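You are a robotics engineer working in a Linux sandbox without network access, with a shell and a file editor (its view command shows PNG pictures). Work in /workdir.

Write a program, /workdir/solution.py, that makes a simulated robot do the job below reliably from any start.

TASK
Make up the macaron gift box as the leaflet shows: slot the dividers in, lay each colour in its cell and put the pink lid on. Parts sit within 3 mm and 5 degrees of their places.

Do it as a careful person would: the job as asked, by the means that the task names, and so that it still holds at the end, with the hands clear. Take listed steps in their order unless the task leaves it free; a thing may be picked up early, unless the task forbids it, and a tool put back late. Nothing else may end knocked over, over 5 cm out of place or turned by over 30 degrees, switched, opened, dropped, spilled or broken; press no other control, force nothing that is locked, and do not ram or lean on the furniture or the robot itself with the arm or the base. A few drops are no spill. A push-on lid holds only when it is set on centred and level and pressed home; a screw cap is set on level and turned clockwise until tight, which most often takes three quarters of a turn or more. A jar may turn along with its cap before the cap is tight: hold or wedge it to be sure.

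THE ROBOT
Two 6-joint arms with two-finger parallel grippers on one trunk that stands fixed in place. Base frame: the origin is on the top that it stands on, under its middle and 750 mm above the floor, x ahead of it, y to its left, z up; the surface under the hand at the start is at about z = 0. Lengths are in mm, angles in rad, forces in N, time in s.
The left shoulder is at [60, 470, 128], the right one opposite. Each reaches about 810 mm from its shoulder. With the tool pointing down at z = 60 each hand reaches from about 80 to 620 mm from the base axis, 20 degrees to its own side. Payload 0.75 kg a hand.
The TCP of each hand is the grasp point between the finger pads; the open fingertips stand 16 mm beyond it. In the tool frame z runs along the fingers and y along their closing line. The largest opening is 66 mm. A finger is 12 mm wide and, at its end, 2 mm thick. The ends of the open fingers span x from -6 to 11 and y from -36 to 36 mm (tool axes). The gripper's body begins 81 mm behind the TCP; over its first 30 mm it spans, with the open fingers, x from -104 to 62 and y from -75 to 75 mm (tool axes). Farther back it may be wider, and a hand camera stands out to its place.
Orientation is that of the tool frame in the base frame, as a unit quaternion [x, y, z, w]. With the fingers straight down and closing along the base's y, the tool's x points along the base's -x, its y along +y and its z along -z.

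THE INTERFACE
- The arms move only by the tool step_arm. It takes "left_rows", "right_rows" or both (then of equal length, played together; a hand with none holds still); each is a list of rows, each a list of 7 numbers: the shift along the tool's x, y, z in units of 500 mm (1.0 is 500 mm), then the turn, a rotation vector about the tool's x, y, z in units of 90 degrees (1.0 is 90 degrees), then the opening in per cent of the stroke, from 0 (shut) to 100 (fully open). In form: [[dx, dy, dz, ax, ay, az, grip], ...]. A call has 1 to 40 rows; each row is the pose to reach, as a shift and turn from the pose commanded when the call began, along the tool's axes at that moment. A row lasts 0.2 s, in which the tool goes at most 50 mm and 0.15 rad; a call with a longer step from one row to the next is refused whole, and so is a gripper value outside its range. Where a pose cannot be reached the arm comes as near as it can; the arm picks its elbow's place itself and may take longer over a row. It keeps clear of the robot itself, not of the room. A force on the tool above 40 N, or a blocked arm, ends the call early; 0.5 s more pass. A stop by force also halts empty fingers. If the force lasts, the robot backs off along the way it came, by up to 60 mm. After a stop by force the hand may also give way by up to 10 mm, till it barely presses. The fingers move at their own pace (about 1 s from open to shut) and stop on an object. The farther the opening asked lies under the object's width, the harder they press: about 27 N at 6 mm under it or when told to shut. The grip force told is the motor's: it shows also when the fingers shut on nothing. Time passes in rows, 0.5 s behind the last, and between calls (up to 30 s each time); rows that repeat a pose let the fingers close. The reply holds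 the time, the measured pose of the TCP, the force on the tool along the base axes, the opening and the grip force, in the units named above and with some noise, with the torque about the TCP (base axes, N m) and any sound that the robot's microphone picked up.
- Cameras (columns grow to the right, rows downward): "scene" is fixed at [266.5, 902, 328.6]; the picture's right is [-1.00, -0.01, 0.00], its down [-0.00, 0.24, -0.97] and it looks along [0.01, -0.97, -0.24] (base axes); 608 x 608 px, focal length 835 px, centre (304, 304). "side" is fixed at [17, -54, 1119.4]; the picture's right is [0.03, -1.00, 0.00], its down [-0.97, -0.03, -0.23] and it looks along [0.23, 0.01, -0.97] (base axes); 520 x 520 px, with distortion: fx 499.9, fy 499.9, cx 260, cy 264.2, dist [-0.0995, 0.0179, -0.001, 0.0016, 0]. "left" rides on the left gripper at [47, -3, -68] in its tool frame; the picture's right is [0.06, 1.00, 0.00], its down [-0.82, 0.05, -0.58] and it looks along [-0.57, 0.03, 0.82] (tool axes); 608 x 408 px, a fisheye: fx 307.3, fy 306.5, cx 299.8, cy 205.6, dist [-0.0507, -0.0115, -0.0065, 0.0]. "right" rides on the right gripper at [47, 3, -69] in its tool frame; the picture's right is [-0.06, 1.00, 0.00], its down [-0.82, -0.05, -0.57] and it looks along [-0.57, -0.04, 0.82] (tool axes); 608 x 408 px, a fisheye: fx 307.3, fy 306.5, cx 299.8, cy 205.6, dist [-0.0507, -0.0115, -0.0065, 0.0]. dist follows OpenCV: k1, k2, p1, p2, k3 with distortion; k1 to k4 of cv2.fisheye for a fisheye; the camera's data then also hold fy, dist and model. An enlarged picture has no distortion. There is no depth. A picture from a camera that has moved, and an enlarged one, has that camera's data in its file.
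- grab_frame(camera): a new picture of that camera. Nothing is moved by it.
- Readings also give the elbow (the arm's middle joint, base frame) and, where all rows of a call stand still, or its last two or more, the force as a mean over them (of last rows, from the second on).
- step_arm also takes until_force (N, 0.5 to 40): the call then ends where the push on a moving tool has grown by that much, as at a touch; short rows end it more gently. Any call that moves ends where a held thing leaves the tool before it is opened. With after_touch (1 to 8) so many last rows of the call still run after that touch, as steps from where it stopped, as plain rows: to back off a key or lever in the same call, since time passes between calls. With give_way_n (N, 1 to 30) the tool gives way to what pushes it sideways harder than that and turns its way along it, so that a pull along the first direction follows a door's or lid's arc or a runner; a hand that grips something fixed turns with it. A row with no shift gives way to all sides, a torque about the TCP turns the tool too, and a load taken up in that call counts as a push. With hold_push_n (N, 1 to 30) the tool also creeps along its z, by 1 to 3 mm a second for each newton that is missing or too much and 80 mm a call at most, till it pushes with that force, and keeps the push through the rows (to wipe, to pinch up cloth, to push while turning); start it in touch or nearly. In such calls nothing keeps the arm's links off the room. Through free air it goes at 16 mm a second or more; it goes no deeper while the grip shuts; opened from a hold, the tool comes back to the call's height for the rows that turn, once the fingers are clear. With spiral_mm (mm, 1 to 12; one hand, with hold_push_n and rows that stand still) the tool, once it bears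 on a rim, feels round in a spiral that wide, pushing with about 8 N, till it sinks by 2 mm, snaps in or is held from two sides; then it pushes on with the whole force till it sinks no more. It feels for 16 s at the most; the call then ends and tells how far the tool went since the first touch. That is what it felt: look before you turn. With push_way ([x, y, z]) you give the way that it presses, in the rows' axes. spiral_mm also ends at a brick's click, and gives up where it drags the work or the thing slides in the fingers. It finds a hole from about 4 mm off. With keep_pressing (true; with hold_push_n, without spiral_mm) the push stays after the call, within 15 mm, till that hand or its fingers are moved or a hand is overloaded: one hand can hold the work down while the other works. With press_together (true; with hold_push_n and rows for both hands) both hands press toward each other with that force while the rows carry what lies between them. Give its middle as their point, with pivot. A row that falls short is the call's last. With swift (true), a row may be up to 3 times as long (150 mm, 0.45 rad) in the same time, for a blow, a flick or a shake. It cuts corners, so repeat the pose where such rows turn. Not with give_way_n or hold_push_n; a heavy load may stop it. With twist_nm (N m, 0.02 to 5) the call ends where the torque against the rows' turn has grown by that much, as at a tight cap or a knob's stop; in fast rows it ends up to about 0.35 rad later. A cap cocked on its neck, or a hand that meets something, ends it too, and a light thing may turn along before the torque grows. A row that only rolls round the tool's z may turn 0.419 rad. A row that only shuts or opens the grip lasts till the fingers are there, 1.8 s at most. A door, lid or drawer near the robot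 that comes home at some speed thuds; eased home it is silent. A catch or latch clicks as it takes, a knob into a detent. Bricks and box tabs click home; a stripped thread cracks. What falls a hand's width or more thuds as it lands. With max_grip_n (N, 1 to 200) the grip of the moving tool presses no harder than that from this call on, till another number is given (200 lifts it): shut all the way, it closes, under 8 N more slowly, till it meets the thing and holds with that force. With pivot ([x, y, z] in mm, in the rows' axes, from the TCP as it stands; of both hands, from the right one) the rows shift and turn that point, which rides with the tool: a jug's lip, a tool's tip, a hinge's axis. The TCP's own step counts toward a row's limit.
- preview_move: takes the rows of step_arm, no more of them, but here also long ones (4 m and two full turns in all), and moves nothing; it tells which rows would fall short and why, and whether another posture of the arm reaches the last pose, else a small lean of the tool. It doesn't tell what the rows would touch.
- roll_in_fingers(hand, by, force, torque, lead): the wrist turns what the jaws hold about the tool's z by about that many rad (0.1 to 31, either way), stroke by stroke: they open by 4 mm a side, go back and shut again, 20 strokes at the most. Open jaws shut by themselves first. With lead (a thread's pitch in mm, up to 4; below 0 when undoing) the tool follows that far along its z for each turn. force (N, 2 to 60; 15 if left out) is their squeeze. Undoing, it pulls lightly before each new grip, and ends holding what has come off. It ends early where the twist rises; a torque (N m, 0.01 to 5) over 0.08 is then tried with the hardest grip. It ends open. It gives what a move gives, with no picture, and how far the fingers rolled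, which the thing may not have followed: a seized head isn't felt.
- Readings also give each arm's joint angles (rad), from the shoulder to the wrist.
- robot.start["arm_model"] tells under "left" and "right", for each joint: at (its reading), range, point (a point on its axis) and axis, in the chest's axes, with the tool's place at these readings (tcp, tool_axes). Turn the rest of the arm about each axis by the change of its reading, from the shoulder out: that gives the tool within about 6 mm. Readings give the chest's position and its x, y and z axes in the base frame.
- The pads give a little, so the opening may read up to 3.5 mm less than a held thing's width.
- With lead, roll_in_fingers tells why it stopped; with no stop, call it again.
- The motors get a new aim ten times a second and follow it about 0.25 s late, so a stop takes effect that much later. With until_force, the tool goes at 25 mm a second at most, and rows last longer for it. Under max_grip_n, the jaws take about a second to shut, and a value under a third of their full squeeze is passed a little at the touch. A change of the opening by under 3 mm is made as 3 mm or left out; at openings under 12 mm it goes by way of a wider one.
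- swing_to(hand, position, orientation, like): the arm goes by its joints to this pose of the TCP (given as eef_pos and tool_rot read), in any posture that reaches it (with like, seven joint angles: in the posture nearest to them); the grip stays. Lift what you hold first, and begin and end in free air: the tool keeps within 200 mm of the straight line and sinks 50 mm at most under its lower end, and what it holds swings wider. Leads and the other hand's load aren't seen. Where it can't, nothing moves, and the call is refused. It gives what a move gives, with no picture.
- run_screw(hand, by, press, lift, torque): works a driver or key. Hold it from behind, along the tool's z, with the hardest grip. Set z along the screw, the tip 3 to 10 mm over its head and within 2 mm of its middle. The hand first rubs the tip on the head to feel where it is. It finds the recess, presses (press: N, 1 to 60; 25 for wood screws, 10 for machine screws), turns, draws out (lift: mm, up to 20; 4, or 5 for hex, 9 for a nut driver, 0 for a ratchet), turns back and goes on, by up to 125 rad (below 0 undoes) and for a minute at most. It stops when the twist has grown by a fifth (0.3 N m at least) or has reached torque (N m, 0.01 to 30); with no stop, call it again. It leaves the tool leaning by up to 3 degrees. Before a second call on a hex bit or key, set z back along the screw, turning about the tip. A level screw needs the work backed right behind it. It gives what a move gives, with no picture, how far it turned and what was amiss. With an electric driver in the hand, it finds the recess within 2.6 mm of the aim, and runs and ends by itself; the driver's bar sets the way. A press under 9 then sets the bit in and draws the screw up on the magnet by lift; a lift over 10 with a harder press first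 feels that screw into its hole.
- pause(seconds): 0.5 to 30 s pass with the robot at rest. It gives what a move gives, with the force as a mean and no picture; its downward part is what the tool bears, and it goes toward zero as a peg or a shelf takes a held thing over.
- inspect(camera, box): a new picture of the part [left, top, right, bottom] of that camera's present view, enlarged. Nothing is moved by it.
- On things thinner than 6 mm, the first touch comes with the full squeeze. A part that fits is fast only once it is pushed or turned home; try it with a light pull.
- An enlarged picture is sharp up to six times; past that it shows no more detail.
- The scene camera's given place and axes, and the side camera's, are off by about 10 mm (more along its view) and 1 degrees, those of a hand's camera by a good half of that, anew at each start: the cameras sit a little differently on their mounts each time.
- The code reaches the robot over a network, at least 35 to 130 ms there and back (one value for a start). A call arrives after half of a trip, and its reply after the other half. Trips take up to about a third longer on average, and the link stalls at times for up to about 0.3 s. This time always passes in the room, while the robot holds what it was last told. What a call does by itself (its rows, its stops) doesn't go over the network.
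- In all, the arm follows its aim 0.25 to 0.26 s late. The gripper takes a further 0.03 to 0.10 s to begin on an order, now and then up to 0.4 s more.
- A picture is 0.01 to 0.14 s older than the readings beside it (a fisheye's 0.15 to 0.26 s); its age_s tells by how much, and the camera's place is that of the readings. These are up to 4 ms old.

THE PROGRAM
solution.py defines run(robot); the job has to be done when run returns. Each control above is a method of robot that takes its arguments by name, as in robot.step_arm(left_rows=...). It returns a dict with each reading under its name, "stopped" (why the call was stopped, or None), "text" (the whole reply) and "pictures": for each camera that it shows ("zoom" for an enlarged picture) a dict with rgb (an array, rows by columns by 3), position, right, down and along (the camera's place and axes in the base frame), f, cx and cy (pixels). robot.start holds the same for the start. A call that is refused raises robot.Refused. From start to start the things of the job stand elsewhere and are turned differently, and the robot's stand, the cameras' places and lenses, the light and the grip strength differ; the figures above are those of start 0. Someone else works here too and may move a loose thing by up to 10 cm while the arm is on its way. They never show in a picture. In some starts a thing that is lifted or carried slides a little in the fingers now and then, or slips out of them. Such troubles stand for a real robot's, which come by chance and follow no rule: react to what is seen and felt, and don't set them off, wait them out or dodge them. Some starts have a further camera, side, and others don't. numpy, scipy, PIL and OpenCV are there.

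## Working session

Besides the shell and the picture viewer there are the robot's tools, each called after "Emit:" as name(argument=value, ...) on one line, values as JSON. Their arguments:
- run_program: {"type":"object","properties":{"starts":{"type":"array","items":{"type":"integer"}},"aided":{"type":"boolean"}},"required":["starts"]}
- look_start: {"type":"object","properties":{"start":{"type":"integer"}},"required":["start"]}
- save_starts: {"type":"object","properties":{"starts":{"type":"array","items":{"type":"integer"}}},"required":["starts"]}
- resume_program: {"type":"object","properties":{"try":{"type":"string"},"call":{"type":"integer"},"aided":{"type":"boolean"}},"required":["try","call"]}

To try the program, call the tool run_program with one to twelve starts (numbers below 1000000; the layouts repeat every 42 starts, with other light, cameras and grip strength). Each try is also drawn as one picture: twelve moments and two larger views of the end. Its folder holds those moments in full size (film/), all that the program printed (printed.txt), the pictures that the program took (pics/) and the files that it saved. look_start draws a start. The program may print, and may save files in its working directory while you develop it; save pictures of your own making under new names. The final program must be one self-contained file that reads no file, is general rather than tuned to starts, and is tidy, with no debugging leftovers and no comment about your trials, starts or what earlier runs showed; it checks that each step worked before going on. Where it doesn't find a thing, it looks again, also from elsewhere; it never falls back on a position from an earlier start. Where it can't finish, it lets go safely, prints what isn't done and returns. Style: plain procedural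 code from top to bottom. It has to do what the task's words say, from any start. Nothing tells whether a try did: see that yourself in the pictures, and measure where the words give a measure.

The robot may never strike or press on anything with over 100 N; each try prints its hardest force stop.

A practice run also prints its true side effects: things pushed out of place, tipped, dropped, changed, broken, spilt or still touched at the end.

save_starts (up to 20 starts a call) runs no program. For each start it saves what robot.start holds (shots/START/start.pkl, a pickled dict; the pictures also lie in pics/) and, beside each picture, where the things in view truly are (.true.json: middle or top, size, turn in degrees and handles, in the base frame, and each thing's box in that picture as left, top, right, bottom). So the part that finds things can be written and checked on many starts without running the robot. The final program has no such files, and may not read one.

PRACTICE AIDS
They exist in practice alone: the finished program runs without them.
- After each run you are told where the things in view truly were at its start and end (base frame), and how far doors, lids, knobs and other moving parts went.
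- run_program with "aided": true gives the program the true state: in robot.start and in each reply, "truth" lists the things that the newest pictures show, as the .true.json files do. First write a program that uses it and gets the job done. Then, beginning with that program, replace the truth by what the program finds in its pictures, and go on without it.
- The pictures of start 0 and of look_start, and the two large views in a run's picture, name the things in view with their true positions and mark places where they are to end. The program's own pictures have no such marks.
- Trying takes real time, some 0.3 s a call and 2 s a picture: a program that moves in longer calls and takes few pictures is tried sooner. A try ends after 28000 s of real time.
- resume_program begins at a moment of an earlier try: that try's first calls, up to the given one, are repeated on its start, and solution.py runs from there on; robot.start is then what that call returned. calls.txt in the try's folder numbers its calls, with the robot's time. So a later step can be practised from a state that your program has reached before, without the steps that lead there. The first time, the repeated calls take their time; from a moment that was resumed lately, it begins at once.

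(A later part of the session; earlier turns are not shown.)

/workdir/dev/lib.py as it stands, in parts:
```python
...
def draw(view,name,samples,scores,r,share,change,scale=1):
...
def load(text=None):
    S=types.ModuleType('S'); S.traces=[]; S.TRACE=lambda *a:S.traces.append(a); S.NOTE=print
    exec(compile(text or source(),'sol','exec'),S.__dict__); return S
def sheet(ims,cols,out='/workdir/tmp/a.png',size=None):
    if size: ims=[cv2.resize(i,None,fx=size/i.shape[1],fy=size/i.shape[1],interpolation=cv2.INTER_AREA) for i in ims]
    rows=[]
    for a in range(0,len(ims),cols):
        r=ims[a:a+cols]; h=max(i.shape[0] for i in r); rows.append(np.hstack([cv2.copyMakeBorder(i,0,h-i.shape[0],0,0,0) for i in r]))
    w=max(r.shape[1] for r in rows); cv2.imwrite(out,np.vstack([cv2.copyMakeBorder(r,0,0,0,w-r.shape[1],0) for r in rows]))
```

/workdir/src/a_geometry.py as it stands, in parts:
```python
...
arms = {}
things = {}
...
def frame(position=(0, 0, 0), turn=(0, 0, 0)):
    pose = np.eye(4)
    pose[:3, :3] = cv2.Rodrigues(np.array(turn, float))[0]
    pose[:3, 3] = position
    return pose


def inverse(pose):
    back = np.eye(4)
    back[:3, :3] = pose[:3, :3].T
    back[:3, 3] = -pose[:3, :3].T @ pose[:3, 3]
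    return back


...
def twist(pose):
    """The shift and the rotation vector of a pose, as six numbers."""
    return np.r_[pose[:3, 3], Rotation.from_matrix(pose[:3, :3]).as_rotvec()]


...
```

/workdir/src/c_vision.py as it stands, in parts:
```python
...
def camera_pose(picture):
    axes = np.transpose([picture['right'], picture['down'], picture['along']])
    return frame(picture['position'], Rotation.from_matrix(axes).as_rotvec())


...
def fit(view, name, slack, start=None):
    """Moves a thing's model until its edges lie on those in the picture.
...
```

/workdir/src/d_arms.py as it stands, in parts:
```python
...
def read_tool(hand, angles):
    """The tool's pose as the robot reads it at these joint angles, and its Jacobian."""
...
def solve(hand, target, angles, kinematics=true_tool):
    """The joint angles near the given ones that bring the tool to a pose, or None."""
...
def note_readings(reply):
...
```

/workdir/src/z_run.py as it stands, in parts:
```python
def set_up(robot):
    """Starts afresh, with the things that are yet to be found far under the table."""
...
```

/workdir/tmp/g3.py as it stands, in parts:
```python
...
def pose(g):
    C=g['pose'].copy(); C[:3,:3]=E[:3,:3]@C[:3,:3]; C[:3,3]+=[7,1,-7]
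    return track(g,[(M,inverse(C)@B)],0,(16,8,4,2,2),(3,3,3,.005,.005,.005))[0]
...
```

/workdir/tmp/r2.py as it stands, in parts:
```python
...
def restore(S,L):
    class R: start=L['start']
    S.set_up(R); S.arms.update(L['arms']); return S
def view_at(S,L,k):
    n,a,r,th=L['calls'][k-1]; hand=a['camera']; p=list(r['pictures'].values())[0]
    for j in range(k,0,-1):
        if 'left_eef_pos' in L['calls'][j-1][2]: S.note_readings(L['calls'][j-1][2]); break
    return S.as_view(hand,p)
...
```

View /workdir/tmp/a.png

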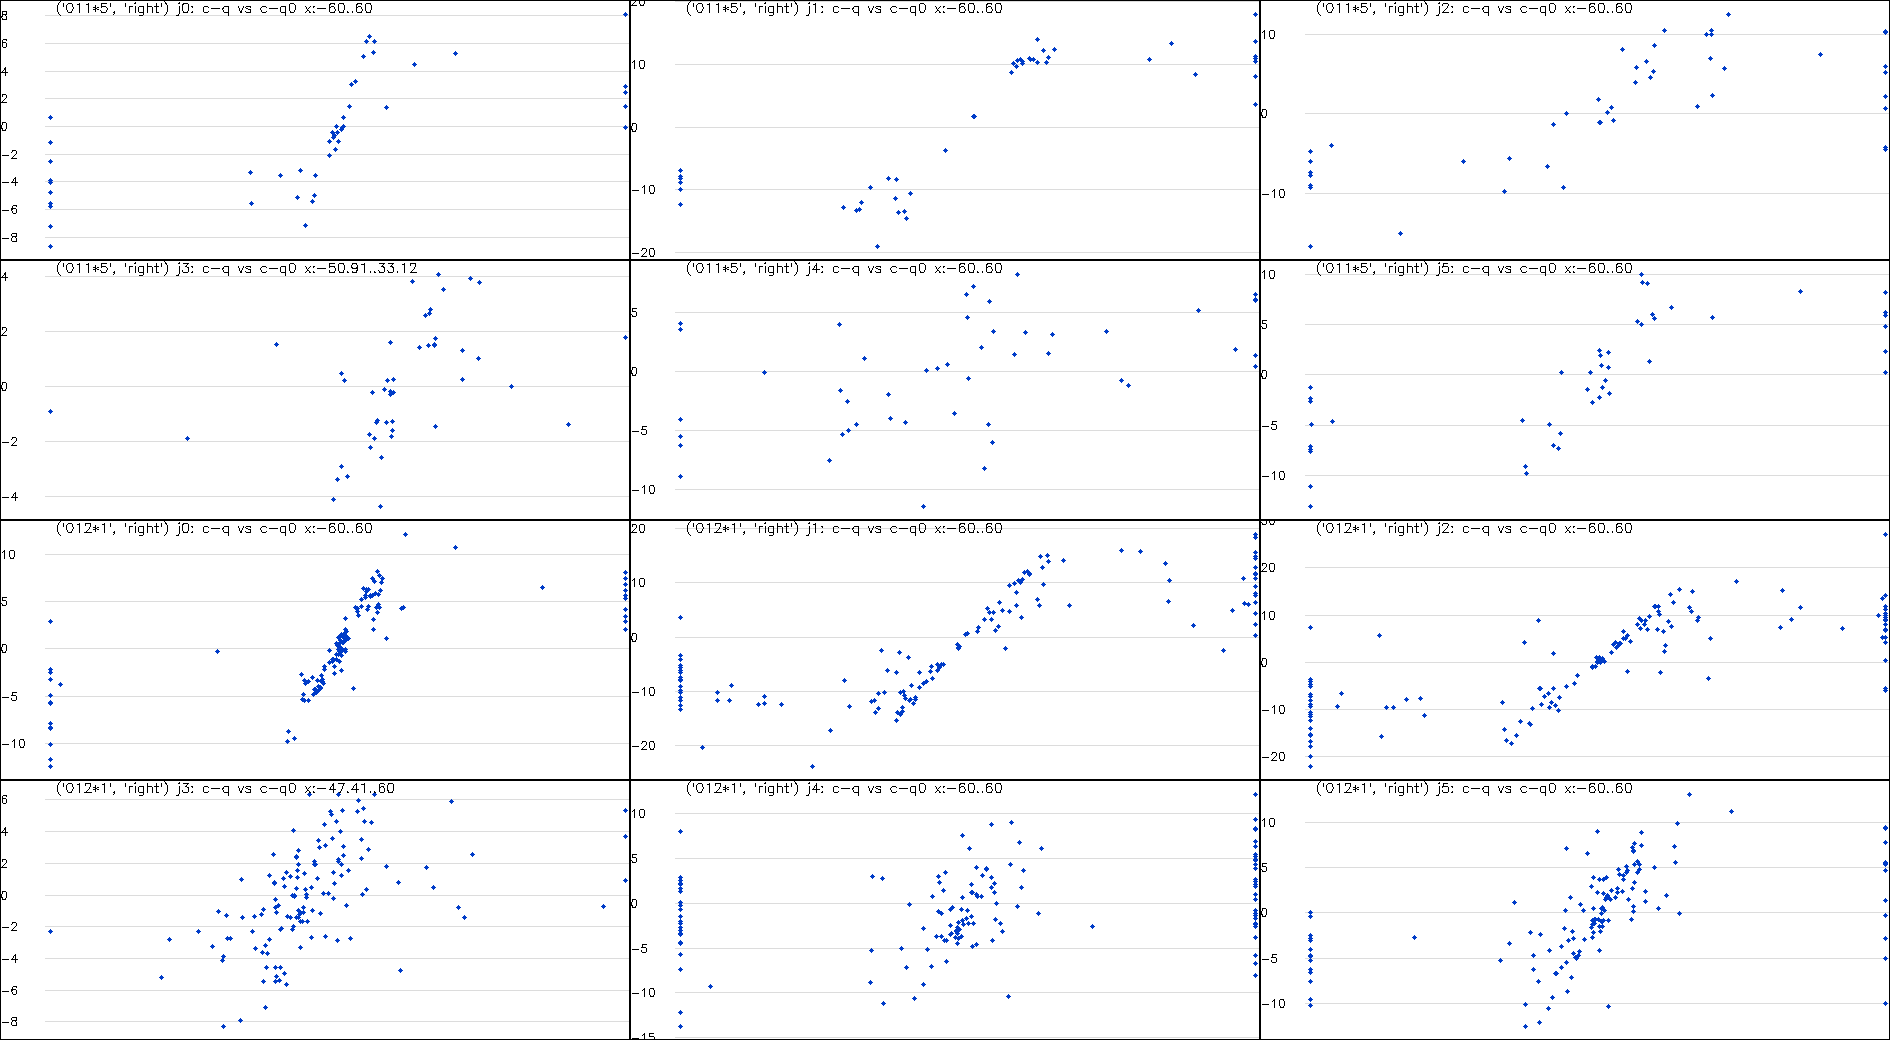

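```bash
cd /workdir && cat > tmp/j4.py <<'E'
import sys; sys.path.insert(0,'/workdir/dev'); from show import *
import re,os
from scipy.optimize import least_squares
S=load()
def raw(run,hand):
    L=log(run); bad={int(re.match(r'\[(\d+)',n).group(1)) for n in L['notes'] if ' step ' in n}
    class R: start=L['start']
    S.set_up(R); a=S.arms[hand]; q=a['angles'].copy(); c=q.copy(); cmd=S.read_tool(hand,c)[0]; out=[]; first=(cmd.copy(),S.read_tool(hand,c)[1],q.copy())
    for k,(n,arg,r,th) in enumerate(L['calls'],1):
        if 'left_eef_pos' not in r: continue
        q0=a['angles'].copy(); S.note_readings(r); q=a['angles'].copy(); path=[]; rows=arg.get(hand+'_rows')
        if not rows: continue
        cprev=c
        for row in rows:
            p=cmd@S.frame(np.array(row[:3])*500,np.array(row[3:6])*np.pi/2); c=S.solve(hand,p,c,S.read_tool); path.append(c)
        cmd=p; pose,J=S.read_tool(hand,q)
        out.append(dict(k=k,q=q,q0=q0,path=np.array(path),J=J,pose=pose,size=np.abs(np.array(rows)[:,:6]).max(),ok=k not in bad and np.abs(r[hand+'_force']).max()<9,dist=np.linalg.norm((J@(q-q0))[:3])))
    return first,out
f='/workdir/tmp/raw.pkl'
if not os.path.exists(f): pickle.dump({(r,h):raw(r,h) for r in ('011*0','011*1','011*5','011*7','012*0','012*1') for h in ('right','left')},open(f,'wb'))
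D=pickle.load(open(f,'rb'))
def sagf(q,J,pose):
    lever=lambda p: (J[2]+np.cross(J[3:].T,pose[:3,:3]@p)[:,2])/500
    w=lever([0,0,-200]); t=J[2]/500; x=lever([100,0,0])-t; F=[]
    for j,v in ((1,w),(2,w),(1,t-w),(2,t-w),(3,t-w),(4,t-w),(3,x),(4,x)): e=np.zeros(6); e[j]=v[j]; F.append(e)
    e=np.zeros(6); e[1]=w[1]-w[2]; F.append(e)
    return np.array(F).T
def Emat(first,x):
    P0,J0,q0=first; d=x['pose'][:3,3]-P0[:3,3]; T=np.eye(6); T[:3,3:]=-np.array([[0,-d[2],d[1]],[d[2],0,-d[0]],[-d[1],d[0],0]])
    return np.linalg.solve(x['J'],T@J0)
for key,(first,o) in D.items():
    for x in o: x['F']=sagf(x['q'],x['J'],x['pose']); x['E']=Emat(first,x); x['F0']=sagf(first[2],first[1],first[0])
def run(z,gain,keys=None,out=None):
    p=z[:6]/1e3; s=z[6:15]/1e3; i0=np.r_[0,z[15:17],0,z[17],0]/1e3; R=[]
    for key,(first,o) in D.items():
        b=np.zeros(6)
        for x in o:
            off=x['F']@s-x['E']@(x['F0']@s+i0)+b; q=x['q0'].copy()
            for c in x['path']: q=np.clip(q,c-off-p,c-off+p)
            if not x['ok'] or x['size']==0: continue
            r=x['q']-q; b=b-gain*r; R.append(np.r_[r*1e3,x['J']@r*[1,1,1,1e3,1e3,1e3],x['dist'],len(x['path'])])
    return np.array(R)
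if __name__=='__main__':
    z0=np.r_[5.2,11.3,8.5,1.8,2,5.4,28,np.zeros(8),5,0,0]
    z=least_squares(lambda z:np.r_[(run(z,.1)[:,6:12]/[.7,.7,1,3,3,2.5]).ravel(),(z-z0)/20],z0,loss='soft_l1',f_scale=2,diff_step=1e-2,x_scale=1,max_nfev=12).x; print(z.round(1))
    for g in (0,.05,.1,.2,.3,.5):
        R=run(z,g); print(g,R[:,:6].std(0),np.sqrt((R[:,6:12]**2).mean(0)))
    R=run(z,.15)
    for lo,hi in ((0,1),(1,3),(3,10),(10,30),(30,100),(100,1e3)):
        m=(R[:,12]>=lo)&(R[:,12]<hi); print(lo,hi,m.sum(),np.sqrt((R[m,6:12]**2).mean(0)),R[m,6:12].mean(0))
E
python3 tmp/j4.py
```

```text
[ 5.  11.1  7.8  1.4  1.6  5.1 17.9 15.1  2.   6.1 22.  -2.  -0.1 -2.3 10.4  3.2  0.7  0.9]
0 [2.3  3.8  4.96 2.32 4.19 3.44] [0.8  0.8  1.26 3.18 3.21 2.54]
0.05 [2.3  3.79 4.96 2.29 4.18 3.42] [0.82 0.8  1.23 3.11 3.21 2.57]
0.1 [2.31 3.82 4.98 2.31 4.2  3.44] [0.83 0.8  1.23 3.13 3.25 2.6 ]
0.2 [2.34 3.9  5.03 2.36 4.27 3.49] [0.84 0.81 1.24 3.2  3.34 2.66]
0.3 [2.37 3.97 5.09 2.41 4.36 3.56] [0.85 0.82 1.26 3.28 3.42 2.72]
0.5 [2.47 4.15 5.27 2.54 4.57 3.72] [0.87 0.86 1.3  3.46 3.58 2.82]
0 1 42 [0.78 0.72 1.3  3.91 2.78 2.35] [-0.01 -0.03 -0.28 -0.53  0.67  0.07]
1 3 183 [0.63 0.64 0.98 3.25 3.01 2.43] [ 0.01 -0.01 -0.17 -0.11  0.08 -0.23]
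3 10 150 [0.83 0.72 1.14 2.69 2.24 2.28] [ 0.12 -0.03  0.26 -0.13 -0.45  0.05]
10 30 80 [0.82 0.75 1.33 2.82 3.56 3.  ] [-0.08  0.04 -0.06  0.01 -0.11  0.52]
30 100 102 [0.97 0.96 1.4  3.14 3.68 2.93] [ 0.19  0.07 -0.19 -0.73  0.63 -0.25]
100 1000.0 126 [1.02 1.02 1.44 3.48 4.25 2.86] [-0.2  -0.04  0.22  0.61 -1.17 -0.23]
```

```bash
cd /workdir && cat > tmp/big.py <<'E'
import sys; sys.path.insert(0,'/workdir/dev'); from show import *
# big.py run scale x0 y0 w h cols call:name...
A=sys.argv; L=log(A[1]); k,x,y,w,h,cols=map(int,A[2:8]); ims=[]
for c in A[8:]:
    c,n=(c.split(':')+[''])[:2]; F=[f for f in L['fits'] if f[0]==int(c) and n in f[1]]
    p=pic(L,int(c)); im=draw(p,*max(F,key=lambda f:f[5])[1:],scale=k) if F else cv2.resize(p['rgb'][...,::-1],None,fx=k,fy=k,interpolation=cv2.INTER_CUBIC)
    im=im[y*k:(y+h)*k,x*k:(x+w)*k].copy(); cv2.putText(im,c+(' %.2f'%max(f[5] for f in F) if F else ''),(4,44),0,.7,(0,255,255),2); ims.append(im)
sheet(ims,cols)
E
python3 tmp/big.py 012_start0 3 140 0 320 190 2 85 90 79 129
```

```text
(no output)
```

View /workdir/tmp/a.png

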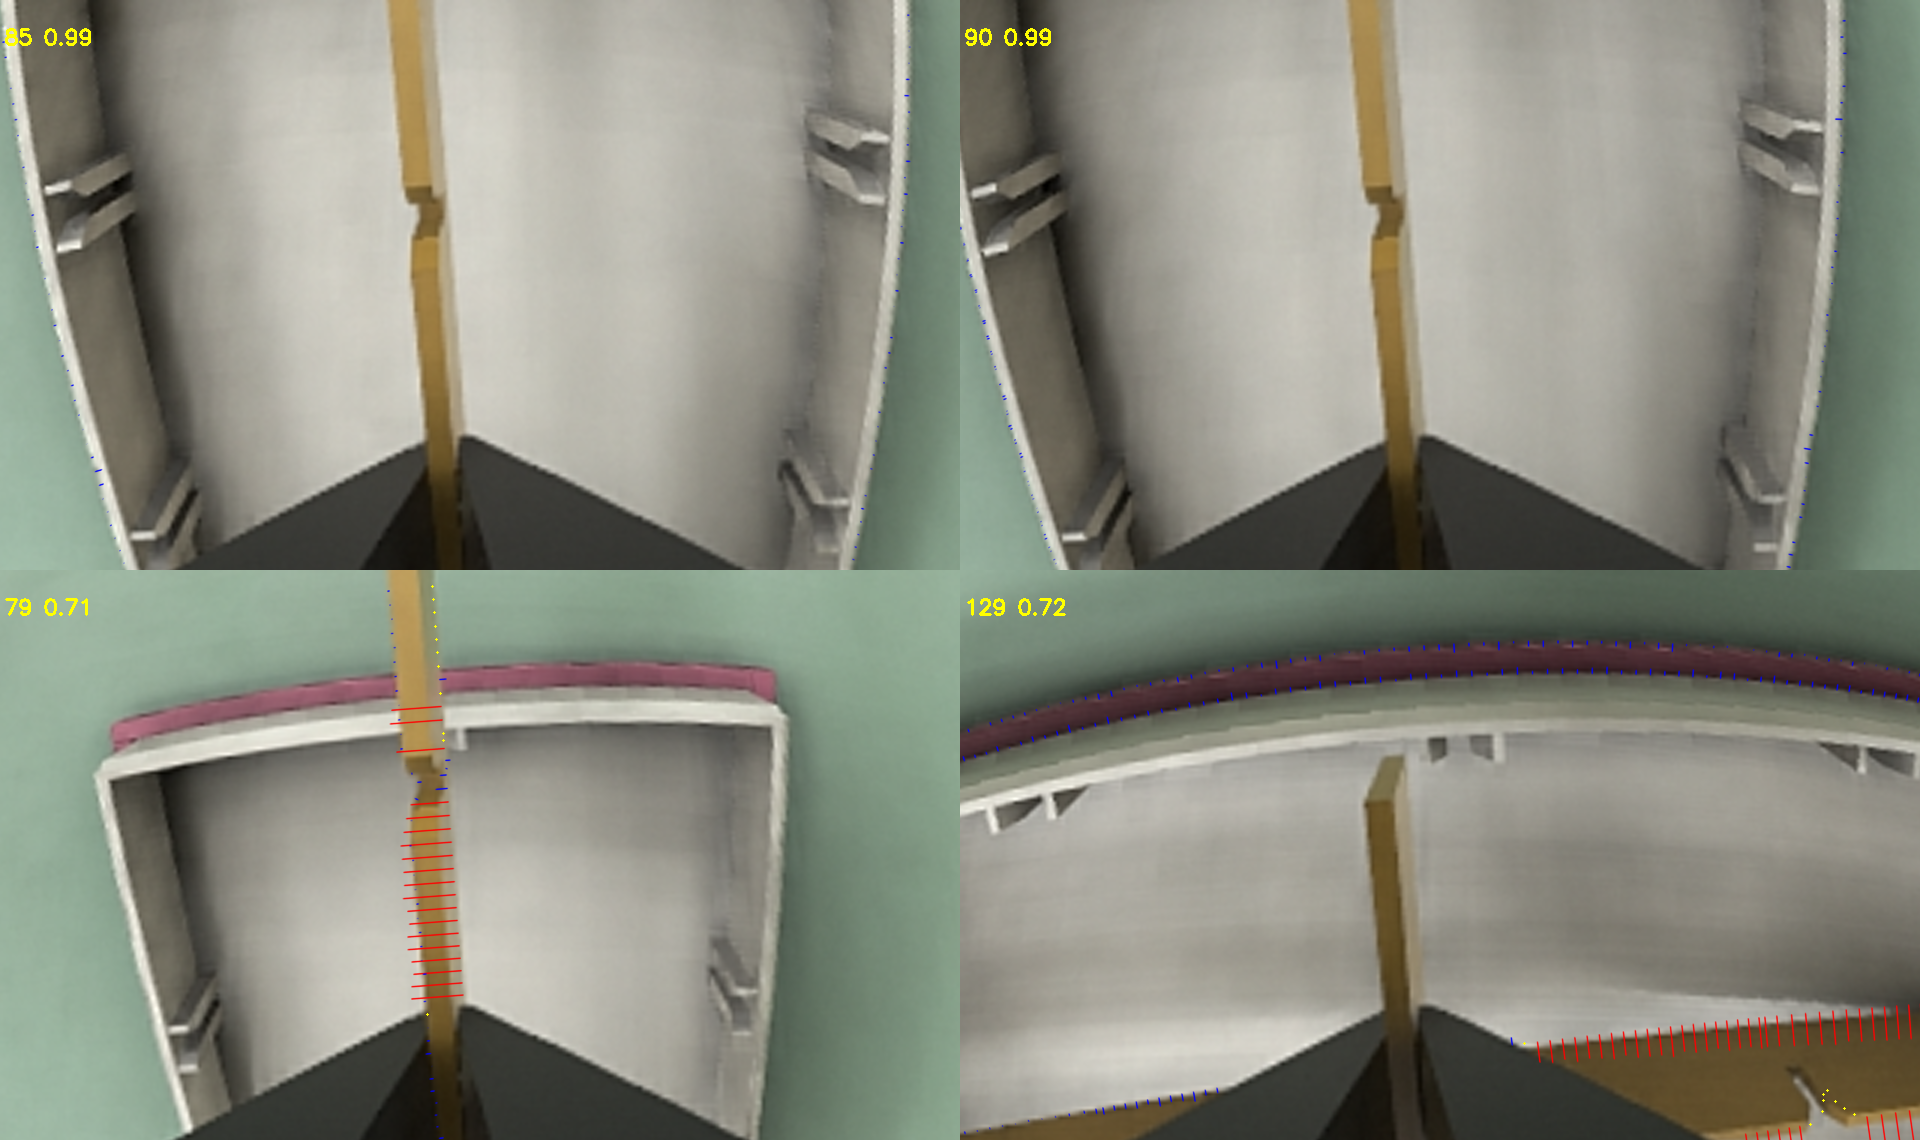

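```bash
cd /workdir && grep -E "own|watch|in hand" runs/012_start1/notes.txt | cut -c1-120; python3 - <<'E'
import sys; sys.path.insert(0,'/workdir/tmp'); from r2 import *
L=log('012_start0'); S=restore(load(),L)
for k in (78,79,85,90):
    th=L['calls'][k][3]
    for n,(p,on) in th.items(): S.things[n].update(pose=p,on=on)
    prev=[c[2] for c in L['calls'][:k] if 'right_eef_pos' in c[2]][-1]; S.note_readings(prev); q=S.arms['right']['angles'].copy()
    v=view_at(S,L,k); print(k,v.get('age_s'),'dq',(v['angles']-q)*1e3,'q',v['angles']*1e3)
    p,s=S.fit(v,'box',(3,3,3,.03,.03,.03),L['calls'][78][3]['box'][0]); print('    ',s,S.twist(S.inverse(L['calls'][78][3]['box'][0])@p)*(1,1,1,1e3,1e3,1e3))
E
```

```text
[87] in hand 0.7608695652173914 [-1.81  0.05 -0.25 -0.09 -0.01 -0.03]
[92] own [ 0.79 -0.18  0.05 -0.05  0.04 -0.13]
[93] watch long divider 0.99 [-2.41 -0.35 -0.1  -0.12  0.14 -0.05] box [-2.3  -0.7  -0.46]
[99] own [-0.14 -0.04  0.12  0.    0.04 -0.01]
[100] watch long divider 1.0 [ 0.13 -0.14  0.04 -0.1  -0.06 -0.02] box [-2.1  -0.6  -0.58]
[103] own [ 0.04  0.19 -0.03 -0.07 -0.02 -0.03]
[104] watch long divider 0.99 [-0.12 -0.03  0.03  0.05  0.05 -0.02] box [-2.07 -0.74 -0.54]
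[110] own [ 0.19 -0.14 -0.05  0.03 -0.01  0.05]
[111] watch long divider 0.99 [-0.07 -0.01  0.06 -0.01  0.01  0.03] box [-2.3  -0.71 -0.51]
[124] watch long divider 0 [-0.  0. -0.  0.  0.  0.] box [ 0.12  2.59 -0.65]
[145] in hand 0.6666666666666666 [-2.11 -0.05  0.03  0.02 -0.   -0.3 ]
[150] own [-50.06  49.98  -0.19  -0.02   0.03  89.98]
[154] own [0. 0. 0. 0. 0. 0.]
[189] in hand 0.6825396825396826 [-1.42 -0.07  0.07  0.03 -0.17 -0.27]
[195] own [-0.26  0.08 -0.1  -0.23 -0.12 -0.02]
[196] watch short divider 2 1.0 [-1.71  0.2   0.13 -0.02 -0.01 -0.11] box [-0.81 -1.18 -0.5 ]
[202] own [ 0.64  0.47 -0.33 -0.01 -0.12 -0.02]
[203] watch short divider 2 1.0 [-0.16  0.12 -0.13  0.01 -0.02 -0.05] box [-0.42 -0.53 -0.22]
[206] own [-0.56 -0.48  0.15 -0.02  0.09 -0.02]
[207] watch short divider 2 0.99 [ 0.33 -0.01 -0.18 -0.   -0.05  0.01] box [-0.81 -1.14 -0.32]
[220] watch short divider 2 0.68 [ 0.42  0.21  2.43 -0.   -1.98 -0.13] box [-0.09  0.   -0.43]
[238] in hand 0.7017543859649122 [ 0.3   0.02 -0.07 -0.17  0.51 -0.21]
[244] own [-0.09  0.24 -0.12  0.05  0.1  -0.02]
[245] watch short divider 3 1.0 [ 0.01 -0.21 -1.51  0.02  1.26  0.04] box [-1.26 -0.77 -0.7 ]
[249] own [-0.05 -0.02  0.03  0.04 -0.02  0.01]
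[250] watch short divider 3 0.99 [-0.37 -0.31  0.33 -0.01 -0.11  0.06] box [-1.3  -0.83 -0.73]
[263] watch short divider 3 0 [-0. -0. -0.  0. -0.  0.] box [ 0.32  0.15 -0.74]
78 0.243 dq [-0.44 -3.94  6.13  0.35 -3.88  0.22] q [ 1085.05   713.39   916.82    84.82  1527.54 -2315.64]
     0.9941176470588236 [-0.   -0.03  0.   -2.66 -0.13  0.32]
79 0.261 dq [-0.38 -3.63  5.58  0.35 -3.73 -0.14] q [ 1085.11   713.7    916.27    84.82  1527.7  -2316.  ]
     1.0 [-0.1  -0.12 -0.21  3.34 -0.14 -0.39]
85 0.245 dq [-1.02 -4.24  6.35  1.93 -4.48 -1.22] q [ 1169.38   589.18  1241.83    93.45  1314.48 -2251.18]
     1.0 [-0.99 -1.17 -0.02 -3.46  2.87 -0.9 ]
90 0.238 dq [-0.88 -3.59  5.8   2.74 -4.83 -2.45] q [ 1167.83   582.67  1256.51    93.4   1307.8  -2250.55]
     0.9919354838709677 [-0.85  0.45  0.09 -1.97 -0.86 -2.64]
```

```bash
cd /workdir && python3 - <<'E'
import sys; sys.path.insert(0,'/workdir/tmp'); from r2 import *
from scipy.spatial.transform import Rotation as Rot
for run in ('012_start0','012_start1'):
  L=log(run); S=restore(load(),L); st=L['start']
  rd=lambda r,h:S.frame(r[h+'_eef_pos'],Rot.from_quat(r[h+'_tool_rot']).as_rotvec())
  for h in ('right','left'):
    print(h,'model vs reading',S.twist(S.inverse(S.arms[h]['first_tool'])@rd(st,h))*(1,1,1,1e3,1e3,1e3))
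    out=[]
    for k in range(1,len(L['calls'])):
        n,a,r,_=L['calls'][k]
        if n=='grab_frame' and a['camera']==h and 'left_eef_pos' in L['calls'][k-1][2]:
            out.append(S.twist(S.inverse(rd(L['calls'][k-1][2],h))@S.camera_pose(r['pictures'][h])@S.inverse(S.arms[h]['nominal_mount']))*(1,1,1,1e3,1e3,1e3))
    print('  ',np.mean(out,0),np.std(out,0))
E
```

```text
right model vs reading [-0.    0.    0.1  -0.15 -0.35 -0.05]
   [ 0.    0.18 -0.18  1.09 -0.62  0.25] [0.21 0.3  0.19 1.22 1.09 0.87]
left model vs reading [ 0.3  -0.    0.   -1.15  0.85  0.4 ]
   [ 0.02 -0.    0.03  0.68  0.23  0.51] [0.2  0.22 0.14 1.66 1.08 0.84]
right model vs reading [ 0.1   0.1  -0.    0.3  -0.55  0.41]
   [-0.54 -0.75 -0.31  0.6  -2.61  0.37] [0.32 0.38 0.25 1.85 1.84 0.86]
left model vs reading [ 0.1   0.1   0.   -1.05 -0.56  0.79]
   [ 0.03 -0.21  0.04 -0.63 -0.44  0.05] [0.14 0.27 0.16 1.56 1.16 0.83]
```

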